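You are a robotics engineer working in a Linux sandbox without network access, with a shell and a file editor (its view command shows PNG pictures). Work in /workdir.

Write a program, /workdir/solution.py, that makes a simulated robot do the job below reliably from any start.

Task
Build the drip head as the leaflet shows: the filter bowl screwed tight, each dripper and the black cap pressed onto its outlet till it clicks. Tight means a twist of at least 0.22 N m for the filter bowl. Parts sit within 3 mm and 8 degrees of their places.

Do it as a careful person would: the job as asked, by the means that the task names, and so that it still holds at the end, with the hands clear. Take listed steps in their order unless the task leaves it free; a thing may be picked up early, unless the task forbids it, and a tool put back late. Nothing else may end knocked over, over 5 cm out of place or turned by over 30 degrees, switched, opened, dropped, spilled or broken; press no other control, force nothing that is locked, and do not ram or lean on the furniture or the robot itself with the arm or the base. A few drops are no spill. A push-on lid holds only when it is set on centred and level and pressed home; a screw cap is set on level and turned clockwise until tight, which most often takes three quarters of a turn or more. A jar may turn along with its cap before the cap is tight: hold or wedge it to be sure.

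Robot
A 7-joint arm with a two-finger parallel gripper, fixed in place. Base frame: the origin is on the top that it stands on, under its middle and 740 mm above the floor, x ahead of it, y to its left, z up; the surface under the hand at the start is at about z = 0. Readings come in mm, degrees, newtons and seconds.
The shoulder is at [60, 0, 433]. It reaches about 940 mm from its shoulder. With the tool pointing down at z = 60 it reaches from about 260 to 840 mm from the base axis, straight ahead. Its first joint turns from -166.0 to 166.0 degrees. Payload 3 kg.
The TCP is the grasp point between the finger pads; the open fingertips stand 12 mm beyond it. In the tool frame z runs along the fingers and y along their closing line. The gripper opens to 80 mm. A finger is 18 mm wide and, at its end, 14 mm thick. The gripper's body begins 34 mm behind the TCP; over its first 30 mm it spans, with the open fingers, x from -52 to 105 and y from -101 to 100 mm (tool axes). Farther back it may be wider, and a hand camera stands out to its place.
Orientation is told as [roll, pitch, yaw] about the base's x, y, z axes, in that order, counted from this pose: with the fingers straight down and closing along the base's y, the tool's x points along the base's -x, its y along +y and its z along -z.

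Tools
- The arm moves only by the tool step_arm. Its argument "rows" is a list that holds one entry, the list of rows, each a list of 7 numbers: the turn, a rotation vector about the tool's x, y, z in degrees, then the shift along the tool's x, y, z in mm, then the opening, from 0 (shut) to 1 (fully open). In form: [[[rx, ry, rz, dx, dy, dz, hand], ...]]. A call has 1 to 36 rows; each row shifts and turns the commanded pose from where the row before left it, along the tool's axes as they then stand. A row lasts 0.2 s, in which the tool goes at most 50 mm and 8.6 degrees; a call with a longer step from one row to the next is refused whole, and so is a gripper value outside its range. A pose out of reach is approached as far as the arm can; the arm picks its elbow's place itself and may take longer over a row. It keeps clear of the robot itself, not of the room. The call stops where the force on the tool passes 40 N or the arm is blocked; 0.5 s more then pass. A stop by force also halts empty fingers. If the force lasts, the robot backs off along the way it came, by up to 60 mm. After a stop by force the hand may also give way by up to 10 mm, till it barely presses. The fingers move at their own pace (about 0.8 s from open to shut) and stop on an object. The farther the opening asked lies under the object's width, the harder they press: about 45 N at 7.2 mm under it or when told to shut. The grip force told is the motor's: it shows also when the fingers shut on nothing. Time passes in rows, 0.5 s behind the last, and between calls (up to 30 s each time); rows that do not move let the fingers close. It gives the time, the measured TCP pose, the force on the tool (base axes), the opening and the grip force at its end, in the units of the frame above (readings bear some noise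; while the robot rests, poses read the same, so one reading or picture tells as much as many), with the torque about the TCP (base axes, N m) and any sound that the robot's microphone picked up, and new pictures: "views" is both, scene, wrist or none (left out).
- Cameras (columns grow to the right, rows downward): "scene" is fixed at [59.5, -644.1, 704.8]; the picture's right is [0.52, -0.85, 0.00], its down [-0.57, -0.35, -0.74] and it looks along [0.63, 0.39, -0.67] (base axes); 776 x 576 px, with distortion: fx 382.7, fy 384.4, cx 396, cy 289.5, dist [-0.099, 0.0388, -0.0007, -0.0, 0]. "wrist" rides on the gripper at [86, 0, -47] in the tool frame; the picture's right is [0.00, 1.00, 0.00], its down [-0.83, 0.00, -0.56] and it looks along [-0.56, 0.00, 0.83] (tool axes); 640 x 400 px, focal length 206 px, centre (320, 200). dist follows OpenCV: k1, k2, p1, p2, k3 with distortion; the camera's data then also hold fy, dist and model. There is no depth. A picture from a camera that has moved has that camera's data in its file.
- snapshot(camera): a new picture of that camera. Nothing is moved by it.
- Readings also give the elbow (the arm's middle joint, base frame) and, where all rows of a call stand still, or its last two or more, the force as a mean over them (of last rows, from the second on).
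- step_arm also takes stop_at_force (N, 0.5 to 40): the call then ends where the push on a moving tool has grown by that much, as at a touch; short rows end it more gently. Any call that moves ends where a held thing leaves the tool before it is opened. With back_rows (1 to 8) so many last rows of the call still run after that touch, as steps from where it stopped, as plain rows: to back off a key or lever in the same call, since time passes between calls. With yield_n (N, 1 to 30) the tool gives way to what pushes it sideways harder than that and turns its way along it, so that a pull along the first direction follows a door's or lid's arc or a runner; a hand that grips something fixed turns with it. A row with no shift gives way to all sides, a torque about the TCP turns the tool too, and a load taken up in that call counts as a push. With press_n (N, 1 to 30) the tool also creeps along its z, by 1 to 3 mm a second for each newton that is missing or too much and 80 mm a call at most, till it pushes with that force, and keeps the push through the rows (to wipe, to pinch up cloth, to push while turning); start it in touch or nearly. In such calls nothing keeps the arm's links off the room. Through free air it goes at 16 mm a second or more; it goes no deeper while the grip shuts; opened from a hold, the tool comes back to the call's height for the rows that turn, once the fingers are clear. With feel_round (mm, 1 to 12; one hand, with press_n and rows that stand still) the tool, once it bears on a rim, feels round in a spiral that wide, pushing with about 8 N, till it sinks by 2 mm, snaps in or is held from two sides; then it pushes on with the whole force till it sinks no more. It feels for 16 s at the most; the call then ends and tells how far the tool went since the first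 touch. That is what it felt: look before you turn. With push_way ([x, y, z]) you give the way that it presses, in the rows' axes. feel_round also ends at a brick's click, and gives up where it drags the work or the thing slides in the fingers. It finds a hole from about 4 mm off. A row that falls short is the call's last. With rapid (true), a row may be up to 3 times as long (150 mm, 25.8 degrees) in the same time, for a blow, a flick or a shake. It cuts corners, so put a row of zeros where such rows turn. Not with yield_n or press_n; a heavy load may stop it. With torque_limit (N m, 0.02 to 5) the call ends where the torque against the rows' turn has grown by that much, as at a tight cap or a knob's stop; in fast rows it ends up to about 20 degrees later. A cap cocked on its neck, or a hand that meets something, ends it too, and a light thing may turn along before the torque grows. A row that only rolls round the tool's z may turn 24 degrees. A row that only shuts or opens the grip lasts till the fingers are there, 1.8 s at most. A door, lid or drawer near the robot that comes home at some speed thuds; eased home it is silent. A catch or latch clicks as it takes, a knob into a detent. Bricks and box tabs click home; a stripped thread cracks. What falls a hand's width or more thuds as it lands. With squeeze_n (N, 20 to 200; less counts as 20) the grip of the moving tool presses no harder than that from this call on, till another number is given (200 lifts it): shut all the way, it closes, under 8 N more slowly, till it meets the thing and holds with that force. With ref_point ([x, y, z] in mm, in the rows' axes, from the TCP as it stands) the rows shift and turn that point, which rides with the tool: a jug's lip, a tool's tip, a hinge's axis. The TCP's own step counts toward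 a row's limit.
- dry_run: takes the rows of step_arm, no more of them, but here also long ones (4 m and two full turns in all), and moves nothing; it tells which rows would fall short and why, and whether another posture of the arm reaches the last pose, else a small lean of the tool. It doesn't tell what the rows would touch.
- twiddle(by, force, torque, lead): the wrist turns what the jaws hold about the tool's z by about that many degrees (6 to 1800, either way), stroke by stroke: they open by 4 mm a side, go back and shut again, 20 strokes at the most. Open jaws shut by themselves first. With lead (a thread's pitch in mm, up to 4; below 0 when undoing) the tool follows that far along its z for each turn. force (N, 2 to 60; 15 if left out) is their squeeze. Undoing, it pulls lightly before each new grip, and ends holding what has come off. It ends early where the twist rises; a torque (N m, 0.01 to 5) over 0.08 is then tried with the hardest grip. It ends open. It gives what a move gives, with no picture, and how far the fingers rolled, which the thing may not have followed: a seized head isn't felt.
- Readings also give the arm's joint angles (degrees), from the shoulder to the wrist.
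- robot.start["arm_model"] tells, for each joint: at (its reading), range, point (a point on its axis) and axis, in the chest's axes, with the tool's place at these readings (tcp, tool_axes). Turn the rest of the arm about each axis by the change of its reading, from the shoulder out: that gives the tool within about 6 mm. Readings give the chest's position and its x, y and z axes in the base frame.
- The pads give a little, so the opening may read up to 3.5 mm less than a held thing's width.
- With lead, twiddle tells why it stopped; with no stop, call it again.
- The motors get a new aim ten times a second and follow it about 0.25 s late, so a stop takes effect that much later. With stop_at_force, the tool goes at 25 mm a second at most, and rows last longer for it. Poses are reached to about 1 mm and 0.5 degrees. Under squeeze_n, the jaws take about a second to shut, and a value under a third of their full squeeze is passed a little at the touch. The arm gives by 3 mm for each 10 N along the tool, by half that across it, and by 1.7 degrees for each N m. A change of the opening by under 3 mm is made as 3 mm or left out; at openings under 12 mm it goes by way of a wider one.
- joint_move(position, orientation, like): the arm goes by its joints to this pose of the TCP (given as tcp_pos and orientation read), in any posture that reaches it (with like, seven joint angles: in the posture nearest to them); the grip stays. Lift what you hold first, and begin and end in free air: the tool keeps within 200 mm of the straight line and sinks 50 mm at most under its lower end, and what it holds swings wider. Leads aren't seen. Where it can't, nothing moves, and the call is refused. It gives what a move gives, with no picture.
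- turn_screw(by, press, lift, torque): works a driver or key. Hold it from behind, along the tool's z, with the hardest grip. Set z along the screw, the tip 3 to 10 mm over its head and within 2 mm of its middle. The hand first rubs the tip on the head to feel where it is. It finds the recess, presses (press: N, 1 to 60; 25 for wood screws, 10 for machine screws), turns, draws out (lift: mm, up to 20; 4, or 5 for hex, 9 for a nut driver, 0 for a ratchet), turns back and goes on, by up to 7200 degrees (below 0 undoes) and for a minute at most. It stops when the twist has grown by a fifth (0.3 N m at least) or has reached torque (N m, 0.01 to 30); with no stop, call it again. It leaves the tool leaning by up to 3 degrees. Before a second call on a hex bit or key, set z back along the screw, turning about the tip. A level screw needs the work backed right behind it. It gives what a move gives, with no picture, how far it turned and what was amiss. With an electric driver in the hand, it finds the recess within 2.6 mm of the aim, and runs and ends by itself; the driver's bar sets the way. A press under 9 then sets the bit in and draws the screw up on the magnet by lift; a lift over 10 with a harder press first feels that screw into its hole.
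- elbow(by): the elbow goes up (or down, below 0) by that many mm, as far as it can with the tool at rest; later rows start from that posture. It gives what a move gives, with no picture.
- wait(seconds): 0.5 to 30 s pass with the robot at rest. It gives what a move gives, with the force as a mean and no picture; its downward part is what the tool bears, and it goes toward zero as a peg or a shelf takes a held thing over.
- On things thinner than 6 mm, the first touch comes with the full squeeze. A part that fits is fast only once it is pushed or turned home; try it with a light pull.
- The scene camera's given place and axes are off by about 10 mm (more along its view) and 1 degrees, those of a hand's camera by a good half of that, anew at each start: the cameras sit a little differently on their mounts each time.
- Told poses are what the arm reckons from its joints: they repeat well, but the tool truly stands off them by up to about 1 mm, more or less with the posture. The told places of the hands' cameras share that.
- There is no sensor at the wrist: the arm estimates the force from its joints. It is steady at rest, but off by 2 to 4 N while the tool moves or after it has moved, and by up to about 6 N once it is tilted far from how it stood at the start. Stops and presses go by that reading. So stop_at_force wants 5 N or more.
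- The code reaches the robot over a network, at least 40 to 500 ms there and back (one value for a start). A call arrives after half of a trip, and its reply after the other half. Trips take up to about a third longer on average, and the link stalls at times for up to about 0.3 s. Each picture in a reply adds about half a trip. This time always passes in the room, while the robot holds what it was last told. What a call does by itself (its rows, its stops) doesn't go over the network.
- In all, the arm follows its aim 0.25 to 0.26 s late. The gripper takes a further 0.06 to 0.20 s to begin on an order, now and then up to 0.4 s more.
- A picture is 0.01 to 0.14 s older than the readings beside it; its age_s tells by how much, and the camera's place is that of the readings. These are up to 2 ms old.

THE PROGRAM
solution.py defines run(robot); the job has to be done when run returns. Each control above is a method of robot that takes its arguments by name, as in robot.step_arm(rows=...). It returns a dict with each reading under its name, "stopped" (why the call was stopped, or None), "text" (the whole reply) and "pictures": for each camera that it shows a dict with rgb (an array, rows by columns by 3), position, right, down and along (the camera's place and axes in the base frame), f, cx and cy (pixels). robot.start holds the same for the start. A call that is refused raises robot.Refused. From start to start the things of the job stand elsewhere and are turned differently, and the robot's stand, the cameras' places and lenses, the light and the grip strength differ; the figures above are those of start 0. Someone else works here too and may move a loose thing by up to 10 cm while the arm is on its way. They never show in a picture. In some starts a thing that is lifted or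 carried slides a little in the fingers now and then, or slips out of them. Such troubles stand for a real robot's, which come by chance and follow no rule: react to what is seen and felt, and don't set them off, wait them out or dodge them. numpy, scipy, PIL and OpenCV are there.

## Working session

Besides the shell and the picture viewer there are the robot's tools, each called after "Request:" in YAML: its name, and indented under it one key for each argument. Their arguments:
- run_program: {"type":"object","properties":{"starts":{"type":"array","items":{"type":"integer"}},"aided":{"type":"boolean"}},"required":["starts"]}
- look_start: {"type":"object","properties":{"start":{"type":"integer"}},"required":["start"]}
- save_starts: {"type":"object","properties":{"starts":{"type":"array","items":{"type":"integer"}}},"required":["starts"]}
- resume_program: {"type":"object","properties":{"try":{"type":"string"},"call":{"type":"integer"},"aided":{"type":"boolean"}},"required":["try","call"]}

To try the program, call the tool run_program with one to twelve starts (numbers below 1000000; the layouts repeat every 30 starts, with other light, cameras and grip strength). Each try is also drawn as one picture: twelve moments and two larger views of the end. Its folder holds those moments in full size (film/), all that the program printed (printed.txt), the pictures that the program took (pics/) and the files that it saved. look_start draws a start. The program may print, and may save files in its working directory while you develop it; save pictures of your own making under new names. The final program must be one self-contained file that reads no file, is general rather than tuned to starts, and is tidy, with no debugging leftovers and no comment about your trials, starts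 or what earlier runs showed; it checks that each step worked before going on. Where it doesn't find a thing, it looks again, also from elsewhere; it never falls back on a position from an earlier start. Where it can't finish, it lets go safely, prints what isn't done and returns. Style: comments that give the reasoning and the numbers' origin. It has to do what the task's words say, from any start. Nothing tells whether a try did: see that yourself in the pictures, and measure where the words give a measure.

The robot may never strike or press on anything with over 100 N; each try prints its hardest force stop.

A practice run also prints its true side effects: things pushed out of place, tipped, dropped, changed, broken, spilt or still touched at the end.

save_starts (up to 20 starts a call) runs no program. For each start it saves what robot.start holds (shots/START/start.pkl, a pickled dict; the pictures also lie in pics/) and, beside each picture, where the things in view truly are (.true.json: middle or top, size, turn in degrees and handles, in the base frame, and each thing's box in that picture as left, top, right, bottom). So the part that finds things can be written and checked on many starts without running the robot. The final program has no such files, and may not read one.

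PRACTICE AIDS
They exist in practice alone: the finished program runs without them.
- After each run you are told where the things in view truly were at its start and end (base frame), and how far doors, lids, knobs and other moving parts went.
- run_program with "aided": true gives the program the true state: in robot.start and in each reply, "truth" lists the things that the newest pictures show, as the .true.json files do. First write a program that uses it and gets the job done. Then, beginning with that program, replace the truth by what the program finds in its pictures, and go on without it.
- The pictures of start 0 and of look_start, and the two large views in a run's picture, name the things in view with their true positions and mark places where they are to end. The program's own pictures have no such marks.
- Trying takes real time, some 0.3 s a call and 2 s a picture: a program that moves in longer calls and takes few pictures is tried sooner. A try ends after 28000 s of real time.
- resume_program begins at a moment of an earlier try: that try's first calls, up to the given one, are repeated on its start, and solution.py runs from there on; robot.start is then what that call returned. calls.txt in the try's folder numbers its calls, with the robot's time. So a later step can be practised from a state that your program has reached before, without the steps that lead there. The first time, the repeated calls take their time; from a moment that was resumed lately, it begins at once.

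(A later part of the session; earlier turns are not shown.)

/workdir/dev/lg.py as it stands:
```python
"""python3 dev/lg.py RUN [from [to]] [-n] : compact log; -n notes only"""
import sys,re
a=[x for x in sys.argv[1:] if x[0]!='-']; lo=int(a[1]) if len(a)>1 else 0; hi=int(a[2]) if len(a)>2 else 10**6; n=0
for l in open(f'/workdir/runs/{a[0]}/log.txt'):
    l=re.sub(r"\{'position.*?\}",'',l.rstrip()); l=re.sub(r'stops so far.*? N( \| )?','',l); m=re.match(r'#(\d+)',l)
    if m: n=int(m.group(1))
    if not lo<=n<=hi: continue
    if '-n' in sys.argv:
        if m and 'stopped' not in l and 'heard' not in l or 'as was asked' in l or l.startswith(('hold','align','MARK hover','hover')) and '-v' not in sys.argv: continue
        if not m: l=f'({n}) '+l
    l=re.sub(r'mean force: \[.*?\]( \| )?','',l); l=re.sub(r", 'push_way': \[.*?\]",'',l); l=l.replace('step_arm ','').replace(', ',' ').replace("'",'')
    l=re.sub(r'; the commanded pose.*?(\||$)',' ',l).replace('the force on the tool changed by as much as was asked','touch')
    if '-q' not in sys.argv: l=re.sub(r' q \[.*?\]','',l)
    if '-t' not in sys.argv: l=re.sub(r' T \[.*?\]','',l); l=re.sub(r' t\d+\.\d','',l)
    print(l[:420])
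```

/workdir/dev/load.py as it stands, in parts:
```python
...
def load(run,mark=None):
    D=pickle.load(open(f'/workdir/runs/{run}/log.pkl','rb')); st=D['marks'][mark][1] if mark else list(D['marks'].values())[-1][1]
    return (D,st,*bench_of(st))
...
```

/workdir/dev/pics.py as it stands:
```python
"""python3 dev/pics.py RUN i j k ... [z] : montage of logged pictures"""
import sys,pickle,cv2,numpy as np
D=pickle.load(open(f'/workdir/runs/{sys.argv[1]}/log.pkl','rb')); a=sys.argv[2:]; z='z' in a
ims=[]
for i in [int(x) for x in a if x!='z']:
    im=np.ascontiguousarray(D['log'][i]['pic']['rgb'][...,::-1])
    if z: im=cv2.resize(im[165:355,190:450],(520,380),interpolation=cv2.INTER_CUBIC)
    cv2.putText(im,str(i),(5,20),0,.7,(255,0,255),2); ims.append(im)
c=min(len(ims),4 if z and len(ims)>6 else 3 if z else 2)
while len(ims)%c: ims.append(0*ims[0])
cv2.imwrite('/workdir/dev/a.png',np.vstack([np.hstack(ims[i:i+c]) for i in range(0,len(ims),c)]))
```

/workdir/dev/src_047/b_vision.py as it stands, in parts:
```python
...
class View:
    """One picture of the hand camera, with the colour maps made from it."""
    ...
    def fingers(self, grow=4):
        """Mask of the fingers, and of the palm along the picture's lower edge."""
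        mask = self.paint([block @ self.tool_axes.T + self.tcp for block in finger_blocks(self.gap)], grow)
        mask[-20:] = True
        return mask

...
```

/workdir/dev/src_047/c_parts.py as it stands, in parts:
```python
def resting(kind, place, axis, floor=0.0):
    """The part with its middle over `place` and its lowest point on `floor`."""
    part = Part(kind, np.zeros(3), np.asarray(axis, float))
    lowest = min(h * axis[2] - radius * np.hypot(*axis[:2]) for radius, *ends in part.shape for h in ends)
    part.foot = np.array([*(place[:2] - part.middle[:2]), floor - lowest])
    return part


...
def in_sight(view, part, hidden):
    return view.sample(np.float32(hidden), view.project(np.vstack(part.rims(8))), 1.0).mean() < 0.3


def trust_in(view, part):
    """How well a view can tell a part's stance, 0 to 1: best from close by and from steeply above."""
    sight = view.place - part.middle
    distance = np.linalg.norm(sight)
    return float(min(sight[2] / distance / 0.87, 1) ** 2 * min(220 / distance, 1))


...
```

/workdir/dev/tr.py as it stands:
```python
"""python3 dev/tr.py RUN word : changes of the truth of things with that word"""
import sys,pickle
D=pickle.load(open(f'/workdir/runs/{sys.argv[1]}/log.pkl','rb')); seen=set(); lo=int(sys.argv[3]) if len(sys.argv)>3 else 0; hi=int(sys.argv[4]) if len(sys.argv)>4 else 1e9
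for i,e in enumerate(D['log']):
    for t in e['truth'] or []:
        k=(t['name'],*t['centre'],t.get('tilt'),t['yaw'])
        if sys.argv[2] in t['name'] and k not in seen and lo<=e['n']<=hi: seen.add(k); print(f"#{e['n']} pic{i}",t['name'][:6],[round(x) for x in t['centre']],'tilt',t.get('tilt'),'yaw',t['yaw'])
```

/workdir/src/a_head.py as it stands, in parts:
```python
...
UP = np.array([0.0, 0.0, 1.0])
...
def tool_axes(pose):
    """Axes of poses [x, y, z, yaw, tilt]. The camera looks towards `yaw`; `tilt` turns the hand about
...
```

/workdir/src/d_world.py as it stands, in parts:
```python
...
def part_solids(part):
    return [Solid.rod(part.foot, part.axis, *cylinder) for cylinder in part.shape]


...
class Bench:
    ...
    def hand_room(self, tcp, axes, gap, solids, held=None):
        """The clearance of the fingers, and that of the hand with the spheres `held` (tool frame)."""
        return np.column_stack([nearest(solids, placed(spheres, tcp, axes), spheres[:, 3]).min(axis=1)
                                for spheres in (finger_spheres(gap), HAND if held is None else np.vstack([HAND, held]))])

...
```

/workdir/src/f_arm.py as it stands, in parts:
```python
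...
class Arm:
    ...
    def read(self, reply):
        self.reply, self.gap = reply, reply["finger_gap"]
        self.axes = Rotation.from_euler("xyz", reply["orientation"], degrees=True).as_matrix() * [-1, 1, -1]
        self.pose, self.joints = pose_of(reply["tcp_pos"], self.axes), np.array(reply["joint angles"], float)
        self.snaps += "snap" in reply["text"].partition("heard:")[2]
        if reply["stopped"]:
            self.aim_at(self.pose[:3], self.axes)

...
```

Request:
run_program:
  starts: [42,43,44,45,47,48,50,51,52,53,54,58]
  aided: true

```text
start 42: the program ran to its end; ended at 1871 s after 1285 calls; force stops 0; side effects: none; picture: runs/048_start42/film.png
truly, at the start (base frame, mm): filter screen middle [620.0, 33.0, 31.0], turned 140.0 degrees; rubber gasket middle [748.0, -118.0, 12.0], turned 78.0 degrees; filter bowl middle [717.0, -24.0, 27.0], turned 73.0 degrees; blue dripper middle [671.0, 124.0, 10.0], turned 94.0 degrees; red dripper middle [640.0, -129.0, 10.0], turned 174.0 degrees; blanking cap middle [676.0, 172.0, 10.0], turned 32.0 degrees; yellow dripper middle [720.0, 66.0, 10.0], turned -9.0 degrees; red dripper middle [747.0, 387.0, 10.0], turned 15.0 degrees; green dripper middle [575.0, -120.0, 10.0], turned -130.0 degrees; leaflet middle [356.0, 58.0, 133.0], turned 84.0 degrees; leaflet middle [399.0, 678.0, 133.0], turned 87.0 degrees; long axle sleeve middle [709.0, 439.0, 19.0], turned 87.0 degrees; ignition lead boot middle [162.0, 206.0, 7.0], turned 87.0 degrees; short collar middle [713.0, 504.0, 6.0], turned 87.0 degrees
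truly, at the end (base frame, mm): rubber gasket middle [566.0, 32.0, 38.0], turned 75.0 degrees; filter bowl middle [565.0, 32.0, 75.0], turned -98.0 degrees; blue dripper middle [570.0, 107.0, 51.0], turned 101.0 degrees; red dripper middle [572.0, 145.0, 51.0], turned 141.0 degrees; blanking cap middle [700.0, 166.0, 10.0], turned 136.0 degrees; yellow dripper middle [720.0, 66.0, 10.0], turned -9.0 degrees; red dripper middle [747.0, 387.0, 10.0], turned 15.0 degrees; green dripper middle [575.0, -120.0, 10.0], turned -130.0 degrees; long axle sleeve middle [709.0, 439.0, 19.0], turned 87.0 degrees; nylon sheave middle [785.0, 450.0, 8.0], turned 87.0 degrees; leaflet middle [356.0, 58.0, 133.0], turned 84.0 degrees; short collar middle [713.0, 504.0, 6.0], turned 87.0 degrees; nylon sheave middle [790.0, 539.0, 8.0], turned 87.0 degrees; short collar middle [716.0, 559.0, 6.0], turned 87.0 degrees
DROP blue 64 -9 156
T: the blue part lay loose on its place
DROP red 50 -45 95
DROP red 141 -19 83
DROP black 150 -22 81
T: the black part is not in the grip
T: the black part does not go onto its place
T: no way to take the black part upright
FAIL no way to take the black part upright
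calls 1285 clock 1870.9 cpu 77

start 43: the program ran to its end; ended at 1068 s after 714 calls; force stops 0; side effects: none; picture: runs/048_start43/film.png
truly, at the start (base frame, mm): filter screen middle [597.0, 418.0, 31.0], turned -85.0 degrees; rubber gasket middle [592.0, 514.0, 12.0], turned 137.0 degrees; filter bowl middle [508.0, 447.0, 27.0], turned 42.0 degrees; blue dripper middle [396.0, 585.0, 10.0], turned -76.0 degrees; red dripper middle [436.0, 673.0, 10.0], turned -117.0 degrees; blanking cap middle [170.0, 562.0, 10.0], turned 79.0 degrees; yellow dripper middle [322.0, 634.0, 10.0], turned 56.0 degrees; red dripper middle [282.0, 780.0, 10.0], turned -176.0 degrees; green dripper middle [553.0, 593.0, 10.0], turned 120.0 degrees; leaflet middle [129.0, 384.0, 133.0], turned 128.0 degrees
truly, at the end (base frame, mm): rubber gasket middle [356.0, 475.0, 38.0], turned 153.0 degrees; filter bowl middle [356.0, 475.0, 75.0], turned 145.0 degrees; blue dripper middle [301.0, 526.0, 51.0], turned -72.0 degrees; red dripper middle [274.0, 552.0, 51.0], turned -88.0 degrees; blanking cap middle [246.0, 578.0, 46.0], turned 36.0 degrees; yellow dripper middle [218.0, 604.0, 51.0], turned 81.0 degrees; red dripper middle [191.0, 630.0, 51.0], turned -29.0 degrees; green dripper middle [163.0, 656.0, 51.0], turned 80.0 degrees; long axle sleeve middle [136.0, 847.0, 19.0], turned 137.0 degrees; leaflet middle [129.0, 384.0, 133.0], turned 128.0 degrees; nylon sheave middle [177.0, 911.0, 8.0], turned 137.0 degrees
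DROP screen -1 -1 105
DROP yellow -17 -86 94
DROP yellow -16 -85 64
T: the yellow part has moved
DROP yellow 124 -45 94
DONE
calls 714 clock 1067.8 cpu 44

start 44: the program ran to its end; ended at 1283 s after 777 calls; force stops 0; side effects: none; picture: runs/048_start44/film.png
truly, at the start (base frame, mm): filter screen middle [719.0, -21.0, 31.0], turned -67.0 degrees; rubber gasket middle [777.0, -93.0, 12.0], turned 91.0 degrees; filter bowl middle [652.0, 273.0, 27.0], turned -124.0 degrees; blue dripper middle [575.0, 419.0, 10.0], turned -133.0 degrees; red dripper middle [827.0, 18.0, 10.0], turned 150.0 degrees; blanking cap middle [633.0, 177.0, 10.0], turned 1.0 degrees; yellow dripper middle [640.0, 58.0, 10.0], turned 63.0 degrees; red dripper middle [660.0, 108.0, 10.0], turned 129.0 degrees; green dripper middle [678.0, -161.0, 10.0], turned 61.0 degrees; leaflet middle [366.0, 116.0, 133.0], turned 80.0 degrees
truly, at the end (base frame, mm): filter bowl middle [584.0, 45.0, 75.0], turned 119.0 degrees; blue dripper middle [582.0, 120.0, 51.0], turned 153.0 degrees; red dripper middle [578.0, 272.0, 51.0], turned 77.0 degrees; blanking cap middle [580.0, 196.0, 46.0], turned -43.0 degrees; yellow dripper middle [579.0, 234.0, 51.0], turned -4.0 degrees; red dripper middle [581.0, 158.0, 51.0], turned 50.0 degrees; green dripper middle [578.0, 310.0, 51.0], turned -59.0 degrees; long axle sleeve middle [694.0, 462.0, 19.0], turned 91.0 degrees; leaflet middle [366.0, 116.0, 133.0], turned 80.0 degrees; short collar middle [692.0, 527.0, 6.0], turned 91.0 degrees; nylon sheave middle [769.0, 479.0, 8.0], turned 91.0 degrees; short collar middle [691.0, 582.0, 6.0], turned 91.0 degrees; nylon sheave middle [766.0, 569.0, 8.0], turned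 91.0 degrees; leaflet middle [365.0, 675.0, 133.0], turned 91.0 degrees; cap nut middle [769.0, 664.0, 11.0], turned 91.0 degrees; cap nut middle [708.0, 693.0, 11.0], turned 91.0 degrees
DROP screen -18 -34 112
DROP blue 105 -25 95
DROP blue 95 -16 87
T: the red part has moved
DROP yellow 177 -14 95
DONE
calls 777 clock 1283.4 cpu 49

start 45: the program ran to its end; ended at 1621 s after 1073 calls; force stops 0; side effects: none; picture: runs/048_start45/film.png
truly, at the start (base frame, mm): filter screen middle [718.0, 295.0, 31.0], turned 79.0 degrees; rubber gasket middle [735.0, 10.0, 12.0], turned 93.0 degrees; filter bowl middle [639.0, -33.0, 27.0], turned -179.0 degrees; blue dripper middle [732.0, 425.0, 10.0], turned 10.0 degrees; red dripper middle [683.0, 389.0, 10.0], turned 14.0 degrees; blanking cap middle [759.0, 221.0, 10.0], turned 153.0 degrees; yellow dripper middle [674.0, 257.0, 10.0], turned -98.0 degrees; red dripper middle [617.0, 227.0, 10.0], turned 7.0 degrees; green dripper middle [599.0, 463.0, 10.0], turned 34.0 degrees; leaflet middle [395.0, 169.0, 133.0], turned 93.0 degrees
truly, at the end (base frame, mm): rubber gasket middle [538.0, 145.0, 38.0], turned 96.0 degrees; filter bowl middle [537.0, 144.0, 75.0], turned -103.0 degrees; blue dripper middle [533.0, 219.0, 51.0], turned -57.0 degrees; red dripper middle [683.0, 389.0, 10.0], turned 14.0 degrees; blanking cap middle [626.0, 318.0, 10.0], turned -180.0 degrees; yellow dripper middle [674.0, 257.0, 10.0], turned -98.0 degrees; red dripper middle [531.0, 257.0, 51.0], turned -6.0 degrees; green dripper middle [599.0, 463.0, 10.0], turned 34.0 degrees; leaflet middle [395.0, 169.0, 133.0], turned 93.0 degrees; long axle sleeve middle [633.0, 565.0, 19.0], turned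 93.0 degrees; nylon sheave middle [707.0, 585.0, 8.0], turned 93.0 degrees; short collar middle [630.0, 630.0, 6.0], turned 93.0 degrees; nylon sheave middle [702.0, 674.0, 8.0], turned 93.0 degrees; short collar middle [626.0, 685.0, 6.0], turned 93.0 degrees
DROP black 136 -38 86
DROP black 143 -42 85
T: the black part is not in the grip
DROP black 145 -40 107
DROP black 158 -35 104
T: the black part did not click
T: the black part does not go onto its place
T: no way to take the black part upright
FAIL no way to take the black part upright
calls 1073 clock 1621.2 cpu 66

start 47: the program ran to its end; ended at 1057 s after 660 calls; force stops 0; side effects: none; picture: runs/048_start47/film.png
truly, at the start (base frame, mm): filter screen middle [691.0, 220.0, 31.0], turned 92.0 degrees; rubber gasket middle [760.0, -64.0, 12.0], turned 93.0 degrees; filter bowl middle [693.0, 47.0, 27.0], turned -44.0 degrees; blue dripper middle [656.0, 329.0, 10.0], turned -159.0 degrees; red dripper middle [600.0, -84.0, 10.0], turned 7.0 degrees; blanking cap middle [634.0, 257.0, 10.0], turned 167.0 degrees; yellow dripper middle [599.0, -13.0, 10.0], turned -4.0 degrees; red dripper middle [625.0, 131.0, 10.0], turned -178.0 degrees; green dripper middle [763.0, 289.0, 10.0], turned 24.0 degrees; leaflet middle [400.0, 75.0, 133.0], turned 94.0 degrees
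truly, at the end (base frame, mm): rubber gasket middle [565.0, 72.0, 38.0], turned 95.0 degrees; filter bowl middle [564.0, 72.0, 75.0], turned 31.0 degrees; blue dripper middle [560.0, 146.0, 51.0], turned 96.0 degrees; red dripper middle [553.0, 298.0, 51.0], turned 73.0 degrees; blanking cap middle [556.0, 222.0, 46.0], turned -161.0 degrees; yellow dripper middle [555.0, 260.0, 51.0], turned 47.0 degrees; red dripper middle [558.0, 184.0, 51.0], turned -138.0 degrees; green dripper middle [551.0, 336.0, 51.0], turned -161.0 degrees; long axle sleeve middle [664.0, 492.0, 19.0], turned 93.0 degrees; short collar middle [661.0, 557.0, 6.0], turned 93.0 degrees; nylon sheave middle [738.0, 510.0, 8.0], turned 93.0 degrees; leaflet middle [400.0, 75.0, 133.0], turned 94.0 degrees; nylon sheave middle [734.0, 600.0, 8.0], turned 93.0 degrees; leaflet middle [330.0, 696.0, 133.0], turned 93.0 degrees
DROP red 109 -22 78
T: the yellow part slipped out
DROP yellow 127 -42 96
T: a move ended early: the held thing left the tool
DROP green 234 -31 95
DONE
calls 660 clock 1056.6 cpu 40

start 48: the program ran to its end; ended at 454 s after 342 calls; force stops 0; side effects: dr bowl on the floor; picture: runs/048_start48/film.png
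truly, at the start (base frame, mm): filter screen middle [541.0, -75.0, 31.0], turned -130.0 degrees; rubber gasket middle [735.0, -72.0, 12.0], turned 89.0 degrees; filter bowl middle [681.0, 38.0, 27.0], turned -52.0 degrees; blue dripper middle [676.0, 168.0, 10.0], turned 70.0 degrees; red dripper middle [656.0, -101.0, 10.0], turned -56.0 degrees; blanking cap middle [694.0, 360.0, 10.0], turned 59.0 degrees; yellow dripper middle [586.0, 355.0, 10.0], turned 30.0 degrees; red dripper middle [754.0, 252.0, 10.0], turned -112.0 degrees; green dripper middle [751.0, 369.0, 10.0], turned -113.0 degrees; leaflet middle [340.0, 256.0, 133.0], turned 84.0 degrees; leaflet middle [319.0, 703.0, 133.0], turned 92.0 degrees; long axle sleeve middle [649.0, 491.0, 19.0], turned 92.0 degrees
truly, at the end (base frame, mm): filter screen middle [540.0, 73.0, 67.0], turned -130.0 degrees; rubber gasket middle [541.0, 73.0, 38.0], turned 14.0 degrees; filter bowl middle [891.0, -132.0, -713.0], turned -56.0 degrees; blue dripper middle [676.0, 168.0, 10.0], turned 70.0 degrees; red dripper middle [656.0, -101.0, 10.0], turned -56.0 degrees; blanking cap middle [694.0, 360.0, 10.0], turned 59.0 degrees; yellow dripper middle [586.0, 355.0, 10.0], turned 30.0 degrees; red dripper middle [754.0, 252.0, 10.0], turned -112.0 degrees; green dripper middle [751.0, 369.0, 10.0], turned -113.0 degrees; long axle sleeve middle [649.0, 491.0, 19.0], turned 92.0 degrees; nylon sheave middle [723.0, 508.0, 8.0], turned 92.0 degrees; short collar middle [647.0, 556.0, 6.0], turned 92.0 degrees; nylon sheave middle [721.0, 598.0, 8.0], turned 92.0 degrees; short collar middle [646.0, 611.0, 6.0], turned 92.0 degrees; cap nut middle [724.0, 693.0, 11.0], turned 92.0 degrees; cap nut middle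 [663.0, 722.0, 11.0], turned 92.0 degrees
DROP gasket -25 -32 93
DROP gasket -9 -25 80
T: the bowl part was not found
FAIL the bowl part was not found
calls 342 clock 454.1 cpu 59

start 50: the program ran to its end; ended at 1207 s after 647 calls; force stops 0; side effects: none; picture: runs/048_start50/film.png
truly, at the start (base frame, mm): filter screen middle [340.0, 442.0, 31.0], turned -99.0 degrees; rubber gasket middle [494.0, 468.0, 12.0], turned 131.0 degrees; filter bowl middle [329.0, 560.0, 27.0], turned 87.0 degrees; blue dripper middle [171.0, 608.0, 10.0], turned -167.0 degrees; red dripper middle [456.0, 396.0, 10.0], turned 65.0 degrees; blanking cap middle [396.0, 657.0, 10.0], turned -152.0 degrees; yellow dripper middle [-19.0, 730.0, 10.0], turned -120.0 degrees; red dripper middle [61.0, 714.0, 10.0], turned 157.0 degrees; green dripper middle [182.0, 700.0, 10.0], turned 7.0 degrees; leaflet middle [99.0, 355.0, 133.0], turned 144.0 degrees
truly, at the end (base frame, mm): red dripper middle [104.0, 600.0, 51.0], turned 124.0 degrees; blanking cap middle [157.0, 546.0, 46.0], turned -151.0 degrees; yellow dripper middle [130.0, 573.0, 51.0], turned 128.0 degrees; red dripper middle [183.0, 519.0, 51.0], turned 130.0 degrees; green dripper middle [77.0, 628.0, 51.0], turned -3.0 degrees; long axle sleeve middle [59.0, 819.0, 19.0], turned 134.0 degrees; leaflet middle [99.0, 355.0, 133.0], turned 144.0 degrees; short collar middle [14.0, 866.0, 6.0], turned 134.0 degrees; nylon sheave middle [103.0, 882.0, 8.0], turned 134.0 degrees; short collar middle [-24.0, 905.0, 6.0], turned 134.0 degrees; nylon sheave middle [40.0, 947.0, 8.0], turned 134.0 degrees; leaflet middle [-326.0, 752.0, 133.0], turned 134.0 degrees; cap nut middle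 [-22.0, 1018.0, 11.0], turned 134.0 degrees; cap nut middle [-86.0, 998.0, 11.0], turned 134.0 degrees
DROP gasket -116 -156 94
DROP gasket 0 1 74
DROP screen -24 -29 115
DROP blue 77 -5 78
DONE
calls 647 clock 1206.2 cpu 47

start 51: the program ran to its end; ended at 799 s after 487 calls; force stops 0; side effects: dr outlet0 on the floor; picture: runs/048_start51/film.png
truly, at the start (base frame, mm): filter screen middle [559.0, -141.0, 31.0], turned -163.0 degrees; rubber gasket middle [741.0, -104.0, 12.0], turned 89.0 degrees; filter bowl middle [556.0, -49.0, 27.0], turned 174.0 degrees; blue dripper middle [669.0, -61.0, 10.0], turned 86.0 degrees; red dripper middle [640.0, 396.0, 10.0], turned 179.0 degrees; blanking cap middle [607.0, 36.0, 10.0], turned 23.0 degrees; yellow dripper middle [710.0, 136.0, 10.0], turned -62.0 degrees; red dripper middle [798.0, 92.0, 10.0], turned 16.0 degrees; green dripper middle [739.0, 36.0, 10.0], turned 116.0 degrees; leaflet middle [331.0, 81.0, 133.0], turned 81.0 degrees
truly, at the end (base frame, mm): rubber gasket middle [554.0, 43.0, 38.0], turned 78.0 degrees; filter bowl middle [554.0, 44.0, 75.0], turned -13.0 degrees; red dripper middle [640.0, 396.0, 10.0], turned 179.0 degrees; blanking cap middle [607.0, 36.0, 10.0], turned 23.0 degrees; yellow dripper middle [710.0, 136.0, 10.0], turned -62.0 degrees; green dripper middle [739.0, 36.0, 10.0], turned 116.0 degrees; long axle sleeve middle [680.0, 457.0, 19.0], turned 89.0 degrees; nylon sheave middle [755.0, 470.0, 8.0], turned 89.0 degrees; short collar middle [681.0, 522.0, 6.0], turned 89.0 degrees; nylon sheave middle [757.0, 560.0, 8.0], turned 89.0 degrees; short collar middle [682.0, 577.0, 6.0], turned 89.0 degrees; cap nut middle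 [763.0, 655.0, 11.0], turned 89.0 degrees; cap nut middle [704.0, 686.0, 11.0], turned 89.0 degrees; divider disc middle [750.0, 776.0, 12.0], turned 89.0 degrees
DROP blue 38 -20 155
T: the blue part was not found
FAIL the blue part was not found
calls 487 clock 798.8 cpu 61

start 52: the program ran to its end; ended at 1003 s after 682 calls; force stops 0; side effects: none; picture: runs/048_start52/film.png
truly, at the start (base frame, mm): filter screen middle [678.0, 203.0, 31.0], turned 174.0 degrees; rubber gasket middle [713.0, -18.0, 12.0], turned 90.0 degrees; filter bowl middle [618.0, 40.0, 27.0], turned 57.0 degrees; blue dripper middle [692.0, 98.0, 10.0], turned 48.0 degrees; red dripper middle [553.0, -67.0, 10.0], turned -100.0 degrees; blanking cap middle [616.0, 285.0, 10.0], turned 54.0 degrees; yellow dripper middle [672.0, 455.0, 10.0], turned 8.0 degrees; red dripper middle [693.0, 328.0, 10.0], turned -128.0 degrees; green dripper middle [753.0, 366.0, 10.0], turned -99.0 degrees; leaflet middle [328.0, 157.0, 133.0], turned 75.0 degrees
truly, at the end (base frame, mm): rubber gasket middle [523.0, 127.0, 38.0], turned 89.0 degrees; filter bowl middle [522.0, 127.0, 75.0], turned -66.0 degrees; blue dripper middle [522.0, 202.0, 51.0], turned 51.0 degrees; red dripper middle [522.0, 354.0, 51.0], turned -102.0 degrees; blanking cap middle [522.0, 278.0, 46.0], turned 26.0 degrees; yellow dripper middle [522.0, 316.0, 51.0], turned -16.0 degrees; red dripper middle [522.0, 240.0, 51.0], turned 165.0 degrees; green dripper middle [522.0, 392.0, 51.0], turned -94.0 degrees; long axle sleeve middle [642.0, 542.0, 19.0], turned 90.0 degrees; short collar middle [642.0, 607.0, 6.0], turned 90.0 degrees; nylon sheave middle [717.0, 557.0, 8.0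], turned 90.0 degrees; leaflet middle [328.0, 157.0, 133.0], turned 75.0 degrees; short collar middle [642.0, 662.0, 6.0], turned 90.0 degrees; nylon sheave middle [717.0, 647.0, 8.0], turned 90.0 degrees; leaflet middle [318.0, 761.0, 133.0], turned 90.0 degrees; cap nut middle [661.0, 772.0, 11.0], turned 90.0 degrees
DROP blue 67 -10 78
DROP blue 76 -11 92
DROP red 107 -12 95
DROP red 98 -37 95
DONE
calls 682 clock 1003.1 cpu 38

start 53: the program ran to its end; ended at 1146 s after 669 calls; force stops 0; side effects: none; picture: runs/048_start53/film.png
truly, at the start (base frame, mm): filter screen middle [702.0, -21.0, 31.0], turned -136.0 degrees; rubber gasket middle [775.0, -1.0, 12.0], turned 92.0 degrees; filter bowl middle [772.0, 360.0, 27.0], turned -11.0 degrees; blue dripper middle [735.0, 241.0, 10.0], turned 177.0 degrees; red dripper middle [563.0, -11.0, 10.0], turned 112.0 degrees; blanking cap middle [672.0, 304.0, 10.0], turned 19.0 degrees; yellow dripper middle [671.0, 116.0, 10.0], turned -157.0 degrees; red dripper middle [665.0, 343.0, 10.0], turned 6.0 degrees; green dripper middle [810.0, 132.0, 10.0], turned 16.0 degrees; leaflet middle [347.0, 761.0, 133.0], turned 92.0 degrees; leaflet middle [392.0, 225.0, 133.0], turned 95.0 degrees; long axle sleeve middle [680.0, 555.0, 19.0], turned 92.0 degrees; short collar middle [677.0, 620.0, 6.0], turned 92.0 degrees; ignition lead boot middle [141.0, 697.0, 7.0], turned 92.0 degrees; short collar middle [675.0, 675.0, 6.0], turned 92.0 degrees; ignition lead boot middle [138.0, 757.0, 7.0], turned 92.0 degrees
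truly, at the end (base frame, mm): rubber gasket middle [579.0, 136.0, 38.0], turned 162.0 degrees; filter bowl middle [578.0, 135.0, 75.0], turned 124.0 degrees; blue dripper middle [575.0, 210.0, 51.0], turned -68.0 degrees; red dripper middle [569.0, 362.0, 51.0], turned -136.0 degrees; blanking cap middle [572.0, 286.0, 46.0], turned -8.0 degrees; yellow dripper middle [570.0, 324.0, 51.0], turned 48.0 degrees; red dripper middle [573.0, 248.0, 51.0], turned -94.0 degrees; green dripper middle [567.0, 400.0, 51.0], turned -53.0 degrees; long axle sleeve middle [680.0, 555.0, 19.0], turned 92.0 degrees; leaflet middle [392.0, 225.0, 133.0], turned 95.0 degrees; short collar middle [677.0, 620.0, 6.0], turned 92.0 degrees; nylon sheave middle [754.0, 573.0, 8.0], turned 92.0 degrees; short collar middle [675.0, 675.0, 6.0], turned 92.0 degrees; nylon sheave middle [751.0, 663.0, 8.0], turned 92.0 degrees; leaflet middle [347.0, 761.0, 133.0], turned 92.0 degrees
DROP gasket -24 -31 85
DROP screen 0 1 125
T: the screen part lay loose on its place
DROP screen -16 -8 118
DROP yellow 118 -36 95
DONE
calls 669 clock 1145.4 cpu 38

start 54: the program ran to its end; ended at 1172 s after 705 calls; force stops 1, the hardest at 40 N; side effects: none; picture: runs/048_start54/film.png
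truly, at the start (base frame, mm): filter screen middle [640.0, 334.0, 31.0], turned -59.0 degrees; rubber gasket middle [757.0, 43.0, 12.0], turned 97.0 degrees; filter bowl middle [729.0, 119.0, 27.0], turned -42.0 degrees; blue dripper middle [743.0, 369.0, 10.0], turned 113.0 degrees; red dripper middle [675.0, 421.0, 10.0], turned 79.0 degrees; blanking cap middle [648.0, 275.0, 10.0], turned 115.0 degrees; yellow dripper middle [542.0, 516.0, 10.0], turned 20.0 degrees; red dripper middle [594.0, 419.0, 10.0], turned -144.0 degrees; green dripper middle [678.0, 545.0, 10.0], turned 160.0 degrees; leaflet middle [393.0, 260.0, 133.0], turned 101.0 degrees
truly, at the end (base frame, mm): red dripper middle [539.0, 278.0, 51.0], turned 90.0 degrees; blanking cap middle [534.0, 316.0, 46.0], turned 123.0 degrees; yellow dripper middle [530.0, 354.0, 51.0], turned 53.0 degrees; red dripper middle [526.0, 391.0, 51.0], turned -6.0 degrees; green dripper middle [521.0, 429.0, 51.0], turned -99.0 degrees; leaflet middle [393.0, 260.0, 133.0], turned 101.0 degrees; long axle sleeve middle [623.0, 592.0, 19.0], turned 97.0 degrees; short collar middle [616.0, 656.0, 6.0], turned 97.0 degrees; nylon sheave middle [696.0, 615.0, 8.0], turned 97.0 degrees; short collar middle [610.0, 711.0, 6.0], turned 97.0 degrees; nylon sheave middle [686.0, 705.0, 8.0], turned 97.0 degrees; leaflet middle [277.0, 773.0, 133.0], turned 97.0 degrees; cap nut middle [680.0, 800.0, 11.0], turned 97.0 degrees; cap nut middle [617.0, 823.0, 11.0], turned 97.0 degrees
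DROP red 84 -31 95
DROP red 84 -31 95
DROP yellow 175 -15 94
DROP red 207 -13 94
DONE
calls 705 clock 1171.6 cpu 38

start 58: the program ran to its end; ended at 1074 s after 708 calls; force stops 0; side effects: none; picture: runs/048_start58/film.png
truly, at the start (base frame, mm): filter screen middle [608.0, -242.0, 31.0], turned 168.0 degrees; rubber gasket middle [730.0, -203.0, 12.0], turned 85.0 degrees; filter bowl middle [674.0, 113.0, 27.0], turned 124.0 degrees; blue dripper middle [664.0, 4.0, 10.0], turned -102.0 degrees; red dripper middle [628.0, -66.0, 10.0], turned 120.0 degrees; blanking cap middle [613.0, -135.0, 10.0], turned -51.0 degrees; yellow dripper middle [796.0, 295.0, 10.0], turned 122.0 degrees; red dripper middle [798.0, -66.0, 10.0], turned 154.0 degrees; green dripper middle [764.0, 91.0, 10.0], turned 59.0 degrees; leaflet middle [402.0, 607.0, 133.0], turned 85.0 degrees; leaflet middle [391.0, 30.0, 133.0], turned 96.0 degrees; long axle sleeve middle [706.0, 361.0, 19.0], turned 85.0 degrees; short collar middle [711.0, 425.0, 6.0], turned 85.0 degrees; short collar middle [716.0, 480.0, 6.0], turned 85.0 degrees
truly, at the end (base frame, mm): rubber gasket middle [553.0, -43.0, 38.0], turned 111.0 degrees; filter bowl middle [552.0, -43.0, 75.0], turned -72.0 degrees; blue dripper middle [558.0, 32.0, 51.0], turned -121.0 degrees; red dripper middle [562.0, 70.0, 51.0], turned -178.0 degrees; blanking cap middle [565.0, 107.0, 46.0], turned -65.0 degrees; yellow dripper middle [568.0, 145.0, 51.0], turned 151.0 degrees; red dripper middle [571.0, 183.0, 51.0], turned 84.0 degrees; green dripper middle [574.0, 221.0, 51.0], turned 41.0 degrees; long axle sleeve middle [706.0, 361.0, 19.0], turned 85.0 degrees; leaflet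 middle [391.0, 30.0, 133.0], turned 96.0 degrees; short collar middle [711.0, 425.0, 6.0], turned 85.0 degrees; nylon sheave middle [782.0, 369.0, 8.0], turned 85.0 degrees; short collar middle [716.0, 480.0, 6.0], turned 85.0 degrees; nylon sheave middle [789.0, 459.0, 8.0], turned 85.0 degrees; leaflet middle [402.0, 607.0, 133.0], turned 85.0 degrees
DROP gasket -5 -6 93
T: the gasket part is not in the grip
T: the gasket part slipped out
DROP blue 82 -5 93
DROP black 120 -22 95
DROP yellow 198 -37 80
DONE
calls 708 clock 1073.7 cpu 68
```

```bash
cd /workdir && python3 dev/lg.py 048_start48 -n | cut -c1-160 | sed -n 2,24p; python3 dev/tr.py 048_start48 bowl; echo; python3 dev/lg.py 048_start42 -n | grep -A40 "DROP black" | cut -c1-150; python3 dev/tr.py 048_start42 blank | head -20
```

```text
(36) MARK step0 call 36
(38) PLAN gasket(734.5,-71.3,12.0|up m0.83 c1.00) [734.5 -71.3 23.7 -180.0 0.0] 0.0 [539.3 73.7 66.4 181.5 0.0] 27 mount
(52) DROP gasket [-25. -32.  93.]
(54) TROUBLE a move ended early: dropped
(58) PLAN gasket(614.4,47.9,2.0|up m0.85 c0.96) [614.4 47.9 14.5 -180.0 3.0] 0.0 [539.3 73.7 66.4 181.5 3.0] 36 mount
#67 joint_move   [613.3 47.8 94.1] [0.0 3.0 -179.8] F [-1.0 0.0 -0.8] gap 13.2 0.2 heard: thud
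(69) DROP gasket [ -9. -25.  80.]
(71) TROUBLE a move ended early: dropped
(75) PLAN gasket(607.4,67.0,2.0|up m0.89 c0.90) [607.4 67.0 14.0 -180.0 0.0] 0.0 [539.3 73.7 66.4 181.5 0.0] 24 mount
(100) gasket proud -0.5 0.78
(100) MARK step1 call 100
(117) PLAN screen(540.2,-74.1,31.0|up m0.86 c1.00) [540.2 -74.1 46.0 120.0 0.0] 40.0 [539.3 73.7 82.2 121.5 0.0] 5 mount
(138) touch 50.3
#139 2 {press_n: 8.0 feel_round: 3.0} [537.5 75.0 81.8] [-0.5 5.4 121.9] F [0.3 -0.8 1.3] gap 23.8 20.0 the tool went since the first touch: [-2.3 1.7 -12.6] | 
(144) proud -0.4
(145) MARK step2 call 145
(183) TROUBLE the bowl part was not found
(222) TROUBLE the bowl part was not found
(261) TROUBLE the bowl part was not found
(300) TROUBLE the bowl part was not found
(339) TROUBLE the bowl part was not found
(341) MARK end call 341
#4 pic0 filter [681, 38, 27] tilt 93 yaw -52.0
#75 pic19 filter [891, -132, -713] tilt 93 yaw -56.0

(506) DROP black [150. -22.  81.]
(508) TROUBLE a move ended early: dropped
(518) PLAN black(729.8,194.0,10.0|up m0.79 c0.85) [729.8 194.0 16.0 120.0 0.0] 34.0 [574.2 182.1 52.0 116.6 0.0] 5 mount
(525) TROUBLE the black part is not in the grip
(529) PLAN black(730.2,194.8,10.0|up m0.86 c1.00) [730.2 194.8 16.0 90.0 0.0] 34.0 [574.2 182.1 52.0 86.6 0.0] 5 mount
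(546) touch 48.7
(554) touch 48.7
(562) touch 48.6
(564) TROUBLE the black part does not go onto its place
(576) PLAN black(700.1,165.8,10.0|down m0.86 c1.00) [700.1 165.8 16.0 60.0 0.0] 34.0 [698.3 163.8 16.0 60.0 0.0] 37 shift
(590) PLAN black(698.2,163.7,10.0|down m0.86 c1.00) [698.2 163.7 16.0 60.0 0.0] 34.0 [698.3 163.8 16.0 60.0 0.0] 107 shift
(604) PLAN black(693.8,166.7,10.0|down m0.85 c1.00) [693.8 166.7 16.0 60.0 0.0] 34.0 [698.3 163.8 16.0 60.0 0.0] 177 shift
(618) PLAN black(698.7,164.3,10.0|down m0.86 c1.00) [698.7 164.3 16.0 60.0 0.0] 34.0 [698.3 163.8 16.0 60.0 0.0] 247 shift
(632) PLAN black(698.1,165.3,10.0|down m0.85 c1.00) [698.1 165.3 16.0 60.0 0.0] 34.0 [698.3 163.8 16.0 60.0 0.0] 317 shift
(646) PLAN black(697.2,165.4,10.0|down m0.86 c1.00) [697.2 165.4 16.0 60.0 0.0] 34.0 [698.3 163.8 16.0 60.0 0.0] 387 shift
(660) PLAN black(698.0,164.4,10.0|down m0.86 c1.00) [698.0 164.4 16.0 60.0 0.0] 34.0 [698.3 163.8 16.0 60.0 0.0] 457 shift
(674) PLAN black(698.7,164.5,10.0|down m0.86 c1.00) [698.7 164.5 16.0 60.0 0.0] 34.0 [698.3 163.8 16.0 60.0 0.0] 527 shift
(688) PLAN black(696.9,165.4,10.0|down m0.85 c1.00) [696.9 165.4 16.0 60.0 0.0] 34.0 [698.3 163.8 16.0 60.0 0.0] 597 shift
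(702) PLAN black(698.0,163.5,10.0|down m0.86 c1.00) [698.0 163.5 16.0 60.0 0.0] 34.0 [698.3 163.8 16.0 60.0 0.0] 667 shift
(714) TROUBLE no way to take the black part upright
(718) PLAN black(697.6,164.4,10.0|down m0.86 c1.00) [697.6 164.4 16.0 60.0 0.0] 34.0 [698.3 163.8 16.0 60.0 0.0] 37 shift
(732) PLAN black(697.4,164.0,10.0|down m0.86 c1.00) [697.4 164.0 16.0 60.0 0.0] 34.0 [698.3 163.8 16.0 60.0 0.0] 107 shift
(746) PLAN black(698.2,164.4,10.0|down m0.86 c1.00) [698.2 164.4 16.0 60.0 0.0] 34.0 [698.3 163.8 16.0 60.0 0.0] 177 shift
(760) PLAN black(698.3,164.1,10.0|down m0.86 c1.00) [698.3 164.1 16.0 60.0 0.0] 34.0 [698.3 163.8 16.0 60.0 0.0] 247 shift
(774) PLAN black(698.0,163.8,10.0|down m0.85 c1.00) [698.0 163.8 16.0 60.0 0.0] 34.0 [698.3 163.8 16.0 60.0 0.0] 317 shift
(788) PLAN black(698.7,164.2,10.0|down m0.86 c1.00) [698.7 164.2 16.0 60.0 0.0] 34.0 [698.3 163.8 16.0 60.0 0.0] 387 shift
(802) PLAN black(698.3,165.0,10.0|down m0.86 c1.00) [698.3 165.0 16.0 60.0 0.0] 34.0 [698.3 163.8 16.0 60.0 0.0] 457 shift
(816) PLAN black(698.2,164.0,10.0|down m0.85 c1.00) [698.2 164.0 16.0 60.0 0.0] 34.0 [698.3 163.8 16.0 60.0 0.0] 527 shift
(830) PLAN black(697.9,165.0,10.0|down m0.84 c1.00) [697.9 165.0 16.0 60.0 0.0] 34.0 [698.3 163.8 16.0 60.0 0.0] 597 shift
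(844) PLAN black(696.9,165.5,10.0|down m0.83 c1.00) [696.9 165.5 16.0 60.0 0.0] 34.0 [698.3 163.8 16.0 60.0 0.0] 667 shift
(856) TROUBLE no way to take the black part upright
(860) PLAN black(697.8,164.1,10.0|down m0.85 c1.00) [697.8 164.1 16.0 60.0 0.0] 34.0 [698.3 163.8 16.0 60.0 0.0] 37 shift
(874) PLAN black(697.7,163.9,10.0|down m0.86 c1.00) [697.7 163.9 16.0 60.0 0.0] 34.0 [698.3 163.8 16.0 60.0 0.0] 107 shift
(888) PLAN black(698.5,164.5,10.0|down m0.84 c1.00) [698.5 164.5 16.0 60.0 0.0] 34.0 [698.3 163.8 16.0 60.0 0.0] 177 shift
(902) PLAN black(698.0,164.5,10.0|down m0.86 c1.00) [698.0 164.5 16.0 60.0 0.0] 34.0 [698.3 163.8 16.0 60.0 0.0] 247 shift
(916) PLAN black(698.4,164.7,10.0|down m0.85 c1.00) [698.4 164.7 16.0 60.0 0.0] 34.0 [698.3 163.8 16.0 60.0 0.0] 317 shift
(930) PLAN black(698.1,165.3,10.0|down m0.84 c1.00) [698.1 165.3 16.0 60.0 0.0] 34.0 [698.3 163.8 16.0 60.0 0.0] 387 shift
(944) PLAN black(693.2,165.7,10.0|down m0.85 c1.00) [693.2 165.7 16.0 45.0 0.0] 34.0 [698.3 163.8 16.0 40.0 0.0] 457 shift
(958) PLAN black(701.5,167.1,10.0|down m0.87 c1.00) [701.5 167.1 16.0 30.0 0.0] 34.0 [698.3 163.8 16.0 40.0 0.0] 527 shift
(972) PLAN black(697.5,167.6,10.0|down m0.86 c1.00) [697.5 167.6 16.0 30.0 0.0] 34.0 [698.3 163.8 16.0 40.0 0.0] 597 shift
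(986) PLAN black(701.1,166.5,10.0|down m0.86 c1.00) [701.1 166.5 16.0 30.0 0.0] 34.0 [698.3 163.8 16.0 40.0 0.0] 667 shift
#4 pic0 blanki [676, 172, 10] tilt 0 yaw 32.0
#518 pic72 blanki [729, 194, 10] tilt 90 yaw 160.0
#529 pic74 blanki [730, 195, 10] tilt 90 yaw 159.0
#542 pic76 blanki [574, 185, 69] tilt 89 yaw -176.0
#544 pic77 blanki [574, 186, 61] tilt 89 yaw -176.0
#550 pic78 blanki [574, 185, 68] tilt 89 yaw -175.0
#552 pic79 blanki [575, 185, 61] tilt 89 yaw -175.0
#558 pic80 blanki [575, 185, 68] tilt 88 yaw -171.0
#560 pic81 blanki [575, 185, 61] tilt 88 yaw -171.0
#576 pic82 blanki [700, 166, 10] tilt 90 yaw 150.0
#590 pic84 blanki [698, 164, 10] tilt 90 yaw 150.0
#604 pic86 blanki [693, 167, 10] tilt 90 yaw 150.0
#618 pic88 blanki [698, 165, 10] tilt 90 yaw 149.0
#632 pic90 blanki [698, 165, 10] tilt 90 yaw 150.0
#646 pic92 blanki [697, 165, 10] tilt 90 yaw 151.0
#674 pic96 blanki [699, 165, 10] tilt 90 yaw 150.0
#688 pic98 blanki [696, 165, 10] tilt 90 yaw 151.0
#732 pic104 blanki [697, 164, 10] tilt 90 yaw 150.0
#844 pic120 blanki [696, 166, 10] tilt 90 yaw 151.0
#860 pic122 blanki [697, 164, 10] tilt 90 yaw 151.0
```

```bash
cd /workdir && python3 dev/pics.py 048_start48 17 18 && python3 dev/lg.py 048_start48 52 68 -t | cut -c1-150; cat > dev/t37.py <<'E'
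exec(open('/workdir/dev/load.py').read())
D,st,b,lens=load('048_start48','step0')
for i in (17,18): print([ (t['name'],t['centre']) for t in D['log'][i]['truth'] if 'bowl' in t['name']])
bowl=[p for p in b.loose if p.kind=='bowl'][0]
q=np.array([[614.4,47.9,14.5,-180,3.]])
print(b.hand_room(q[:,:3],tool_axes(q),17,part_solids(bowl)))
E
python3 dev/t37.py
```

```text
#52 joint_move   t81.1 [571.6 49.4 93.4] [0.2 0.0 -179.4] F [0.3 -1.7 0.0] T [0.26 -0.1 -0.02] gap 13.5 0.0
DROP gasket [-25. -32.  93.]
#53 1  t82.5 [571.3 49.6 93.4] [0.1 -0.2 -179.5] F [-0.4 -0.8 0.2] T [0.19 -0.19 0.0] gap 0.0 26.1 
#54 2  t83.9 [571.3 49.6 93.4] [0.1 -0.2 -179.5] F [-0.3 -0.9 0.2] T [0.18 -0.17 0.0] gap 17.2 0.0 
TROUBLE a move ended early: dropped
#55 3  t85.0 [571.5 49.0 133.4] [0.1 -0.2 -179.5] F [-1.3 -0.7 0.3] T [0.01 -0.13 -0.04] gap 17.2 0.0
#56 1  t86.3 [571.5 49.0 133.3] [0.1 -0.2 -179.5] F [-1.2 -0.7 0.3] T [0.0 -0.13 -0.05] gap 20.1 0.1 
#57 joint_move   t87.3 [574.0 49.2 176.3] [0.1 0.0 -179.9] F [-0.7 -1.0 -0.6] T [0.1 -0.16 -0.12] gap 20.1 0.0
#58 snap 17
PLAN gasket(614.4,47.9,2.0|up m0.85 c0.96) [614.4 47.9 14.5 -180.0 3.0] 0.0 [539.3 73.7 66.4 181.5 3.0] 36 mount
#59 1  t89.1 [574.0 49.2 175.9] [0.1 -0.1 -179.9] F [-0.8 -1.0 -0.4] T [0.11 -0.18 -0.12] gap 0.0 26.5 
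#60 joint_move   t90.5 [613.3 47.7 58.8] [0.0 2.9 -179.8] F [-1.4 -1.4 0.5] T [0.07 -0.2 -0.08] gap 0.0 26.8
#61 snap 18
hover gasket(614.4,47.9,2.0|up m0.85 c0.96) gasket(614.2,47.9,2.0|up m1.00 c0.00) 0.83 0.54
#62 3  t91.7 [614.1 48.4 46.4] [0.0 3.0 -179.8] F [-3.1 -0.3 2.6] T [-0.02 -0.41 -0.03] gap 0.0 26.4 
#63 9 {stop_at_force: 10.0} t94.1 [614.2 48.2 14.1] [0.0 3.0 -179.8] F [0.3 -0.1 2.7] T [0.03 0.08 -0.01] gap 0.0 26.1
#64 1 {squeeze_n: 45.0} t95.2 [614.0 48.2 13.7] [0.0 3.0 -179.8] F [0.2 -0.4 2.4] T [0.07 0.06 -0.01] gap 13.2 0.1 
#65 2  t96.2 [613.7 47.8 33.5] [0.0 3.0 -179.8] F [-0.7 -0.4 -0.3] T [0.06 -0.12 -0.11] gap 13.2 0.1
#66 joint_move   t97.2 [613.5 48.0 63.4] [0.0 3.0 -179.8] F [-1.2 0.2 -0.8] T [-0.06 -0.14 -0.11] gap 13.2 0.1
#67 joint_move   t98.1 [613.3 47.8 94.1] [0.0 3.0 -179.8] F [-1.0 0.0 -0.8] T [-0.02 -0.16 -0.15] gap 13.2 0.2 heard: thud
#68 joint_move   t99.0 [576.3 61.1 84.5] [0.0 3.1 -179.3] F [-0.3 0.4 1.0] T [0.06 -0.04 -0.09] gap 13.5 0.1
[('filter bowl', [681.0, 38.0, 27.0])]
[('filter bowl', [681.0, 38.0, 27.0])]
[[15.21380413  7.49162166]]
```

View /workdir/dev/a.png

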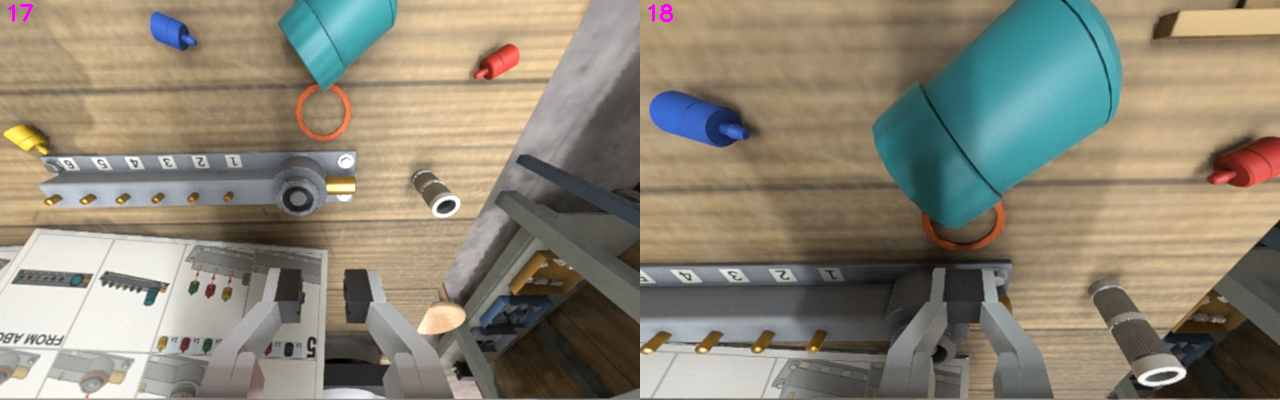

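```bash
cd /workdir && cat dev/common.py | head -40; cat > dev/t38.py <<'E'
exec(open('/workdir/dev/load.py').read())
import glob
out=[]
for run in sorted(glob.glob('/workdir/runs/04[578]_*')):
    run=run.split('/')[-1]
    try: D,st,b,lens=load(run,'step0')
    except Exception as e: continue
    seen={}
    for i,e in enumerate(D['log']):
        for t in e['truth'] or []:
            if 'blank' in t['name'] and t['centre'][2]<12:
                v=View(e['pic'],e['gap'],lens); c=np.array(t['centre']); p=resting('black',c,UP)
                if trust_in(v,p)>.7 and in_sight(v,p,v.fingers()):
                    k=(t['tilt'],*np.round(v.place/25),*np.round(c/15))
                    if k not in seen: seen[k]=1; out.append((run,i,c,t['tilt'],t['yaw']))
pickle.dump(out,open('/workdir/dev/blk.pkl','wb'))
import collections; print(collections.Counter((o[3]) for o in out)); print(collections.Counter((o[0],o[3]) for o in out if o[3]))
E
OMP_NUM_THREADS=1 python3 dev/t38.py
```

```text
import pickle,time,sys,glob,os
exec(''.join(open(f).read() for f in sorted(glob.glob('/workdir/src/*.py'))))
NAMES={'filter screen':'screen','rubber gasket':'gasket','filter bowl':'bowl','blanking cap':'black','blue dripper':'blue','red dripper':'red','green dripper':'green','yellow dripper':'yellow'}
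def true_part(t):
    k=NAMES[t['name']]; c=np.array(t['centre'],float)
    if t['tilt']<10: ax=UP
    else: ax=lying_axis(k,t['yaw']+(0. if k=='bowl' else 180.))
    return Part(k,c-ax*SHAPES[k][-1][2]/2,ax)
def tile(v,p,size=300,like=True):
    px=v.project(np.vstack(p.rims())); c=(px.min(0)+px.max(0))/2; h=np.ptp(px,axis=0).max()*0.75+4; s=size/2/h
    M=np.float32([[s,0,size/2-s*c[0]],[0,s,size/2-s*c[1]]])
    a=cv2.warpAffine(np.ascontiguousarray(v.raw[...,::-1]),M,(size,size),flags=cv2.INTER_CUBIC)
    for e,_ in part_edges(v,p):
        for q in v.project(e[:,:3]): cv2.circle(a,tuple(np.int32((q-c)*s+size/2+.5)),1,(255,0,255),-1)
    if not like: return a
    b=cv2.cvtColor(np.uint8(cv2.warpAffine(v.likeness(p.kind),M,(size,size))*255),cv2.COLOR_GRAY2BGR)
    return np.hstack([a,cv2.resize(b,(size//2,size))])
def sheet(ims,cols,out='/workdir/dev/a.png'):
    ims=list(ims)
    while len(ims)%cols: ims.append(np.zeros_like(ims[0]))
    cv2.imwrite(out,np.vstack([np.hstack(ims[i:i+cols]) for i in range(0,len(ims),cols)]))
Counter({0: 455, 90: 21, 88: 4})
Counter({('048_start42', 90): 11, ('048_start45', 90): 10, ('048_start42', 88): 2, ('048_start45', 88): 2})
```

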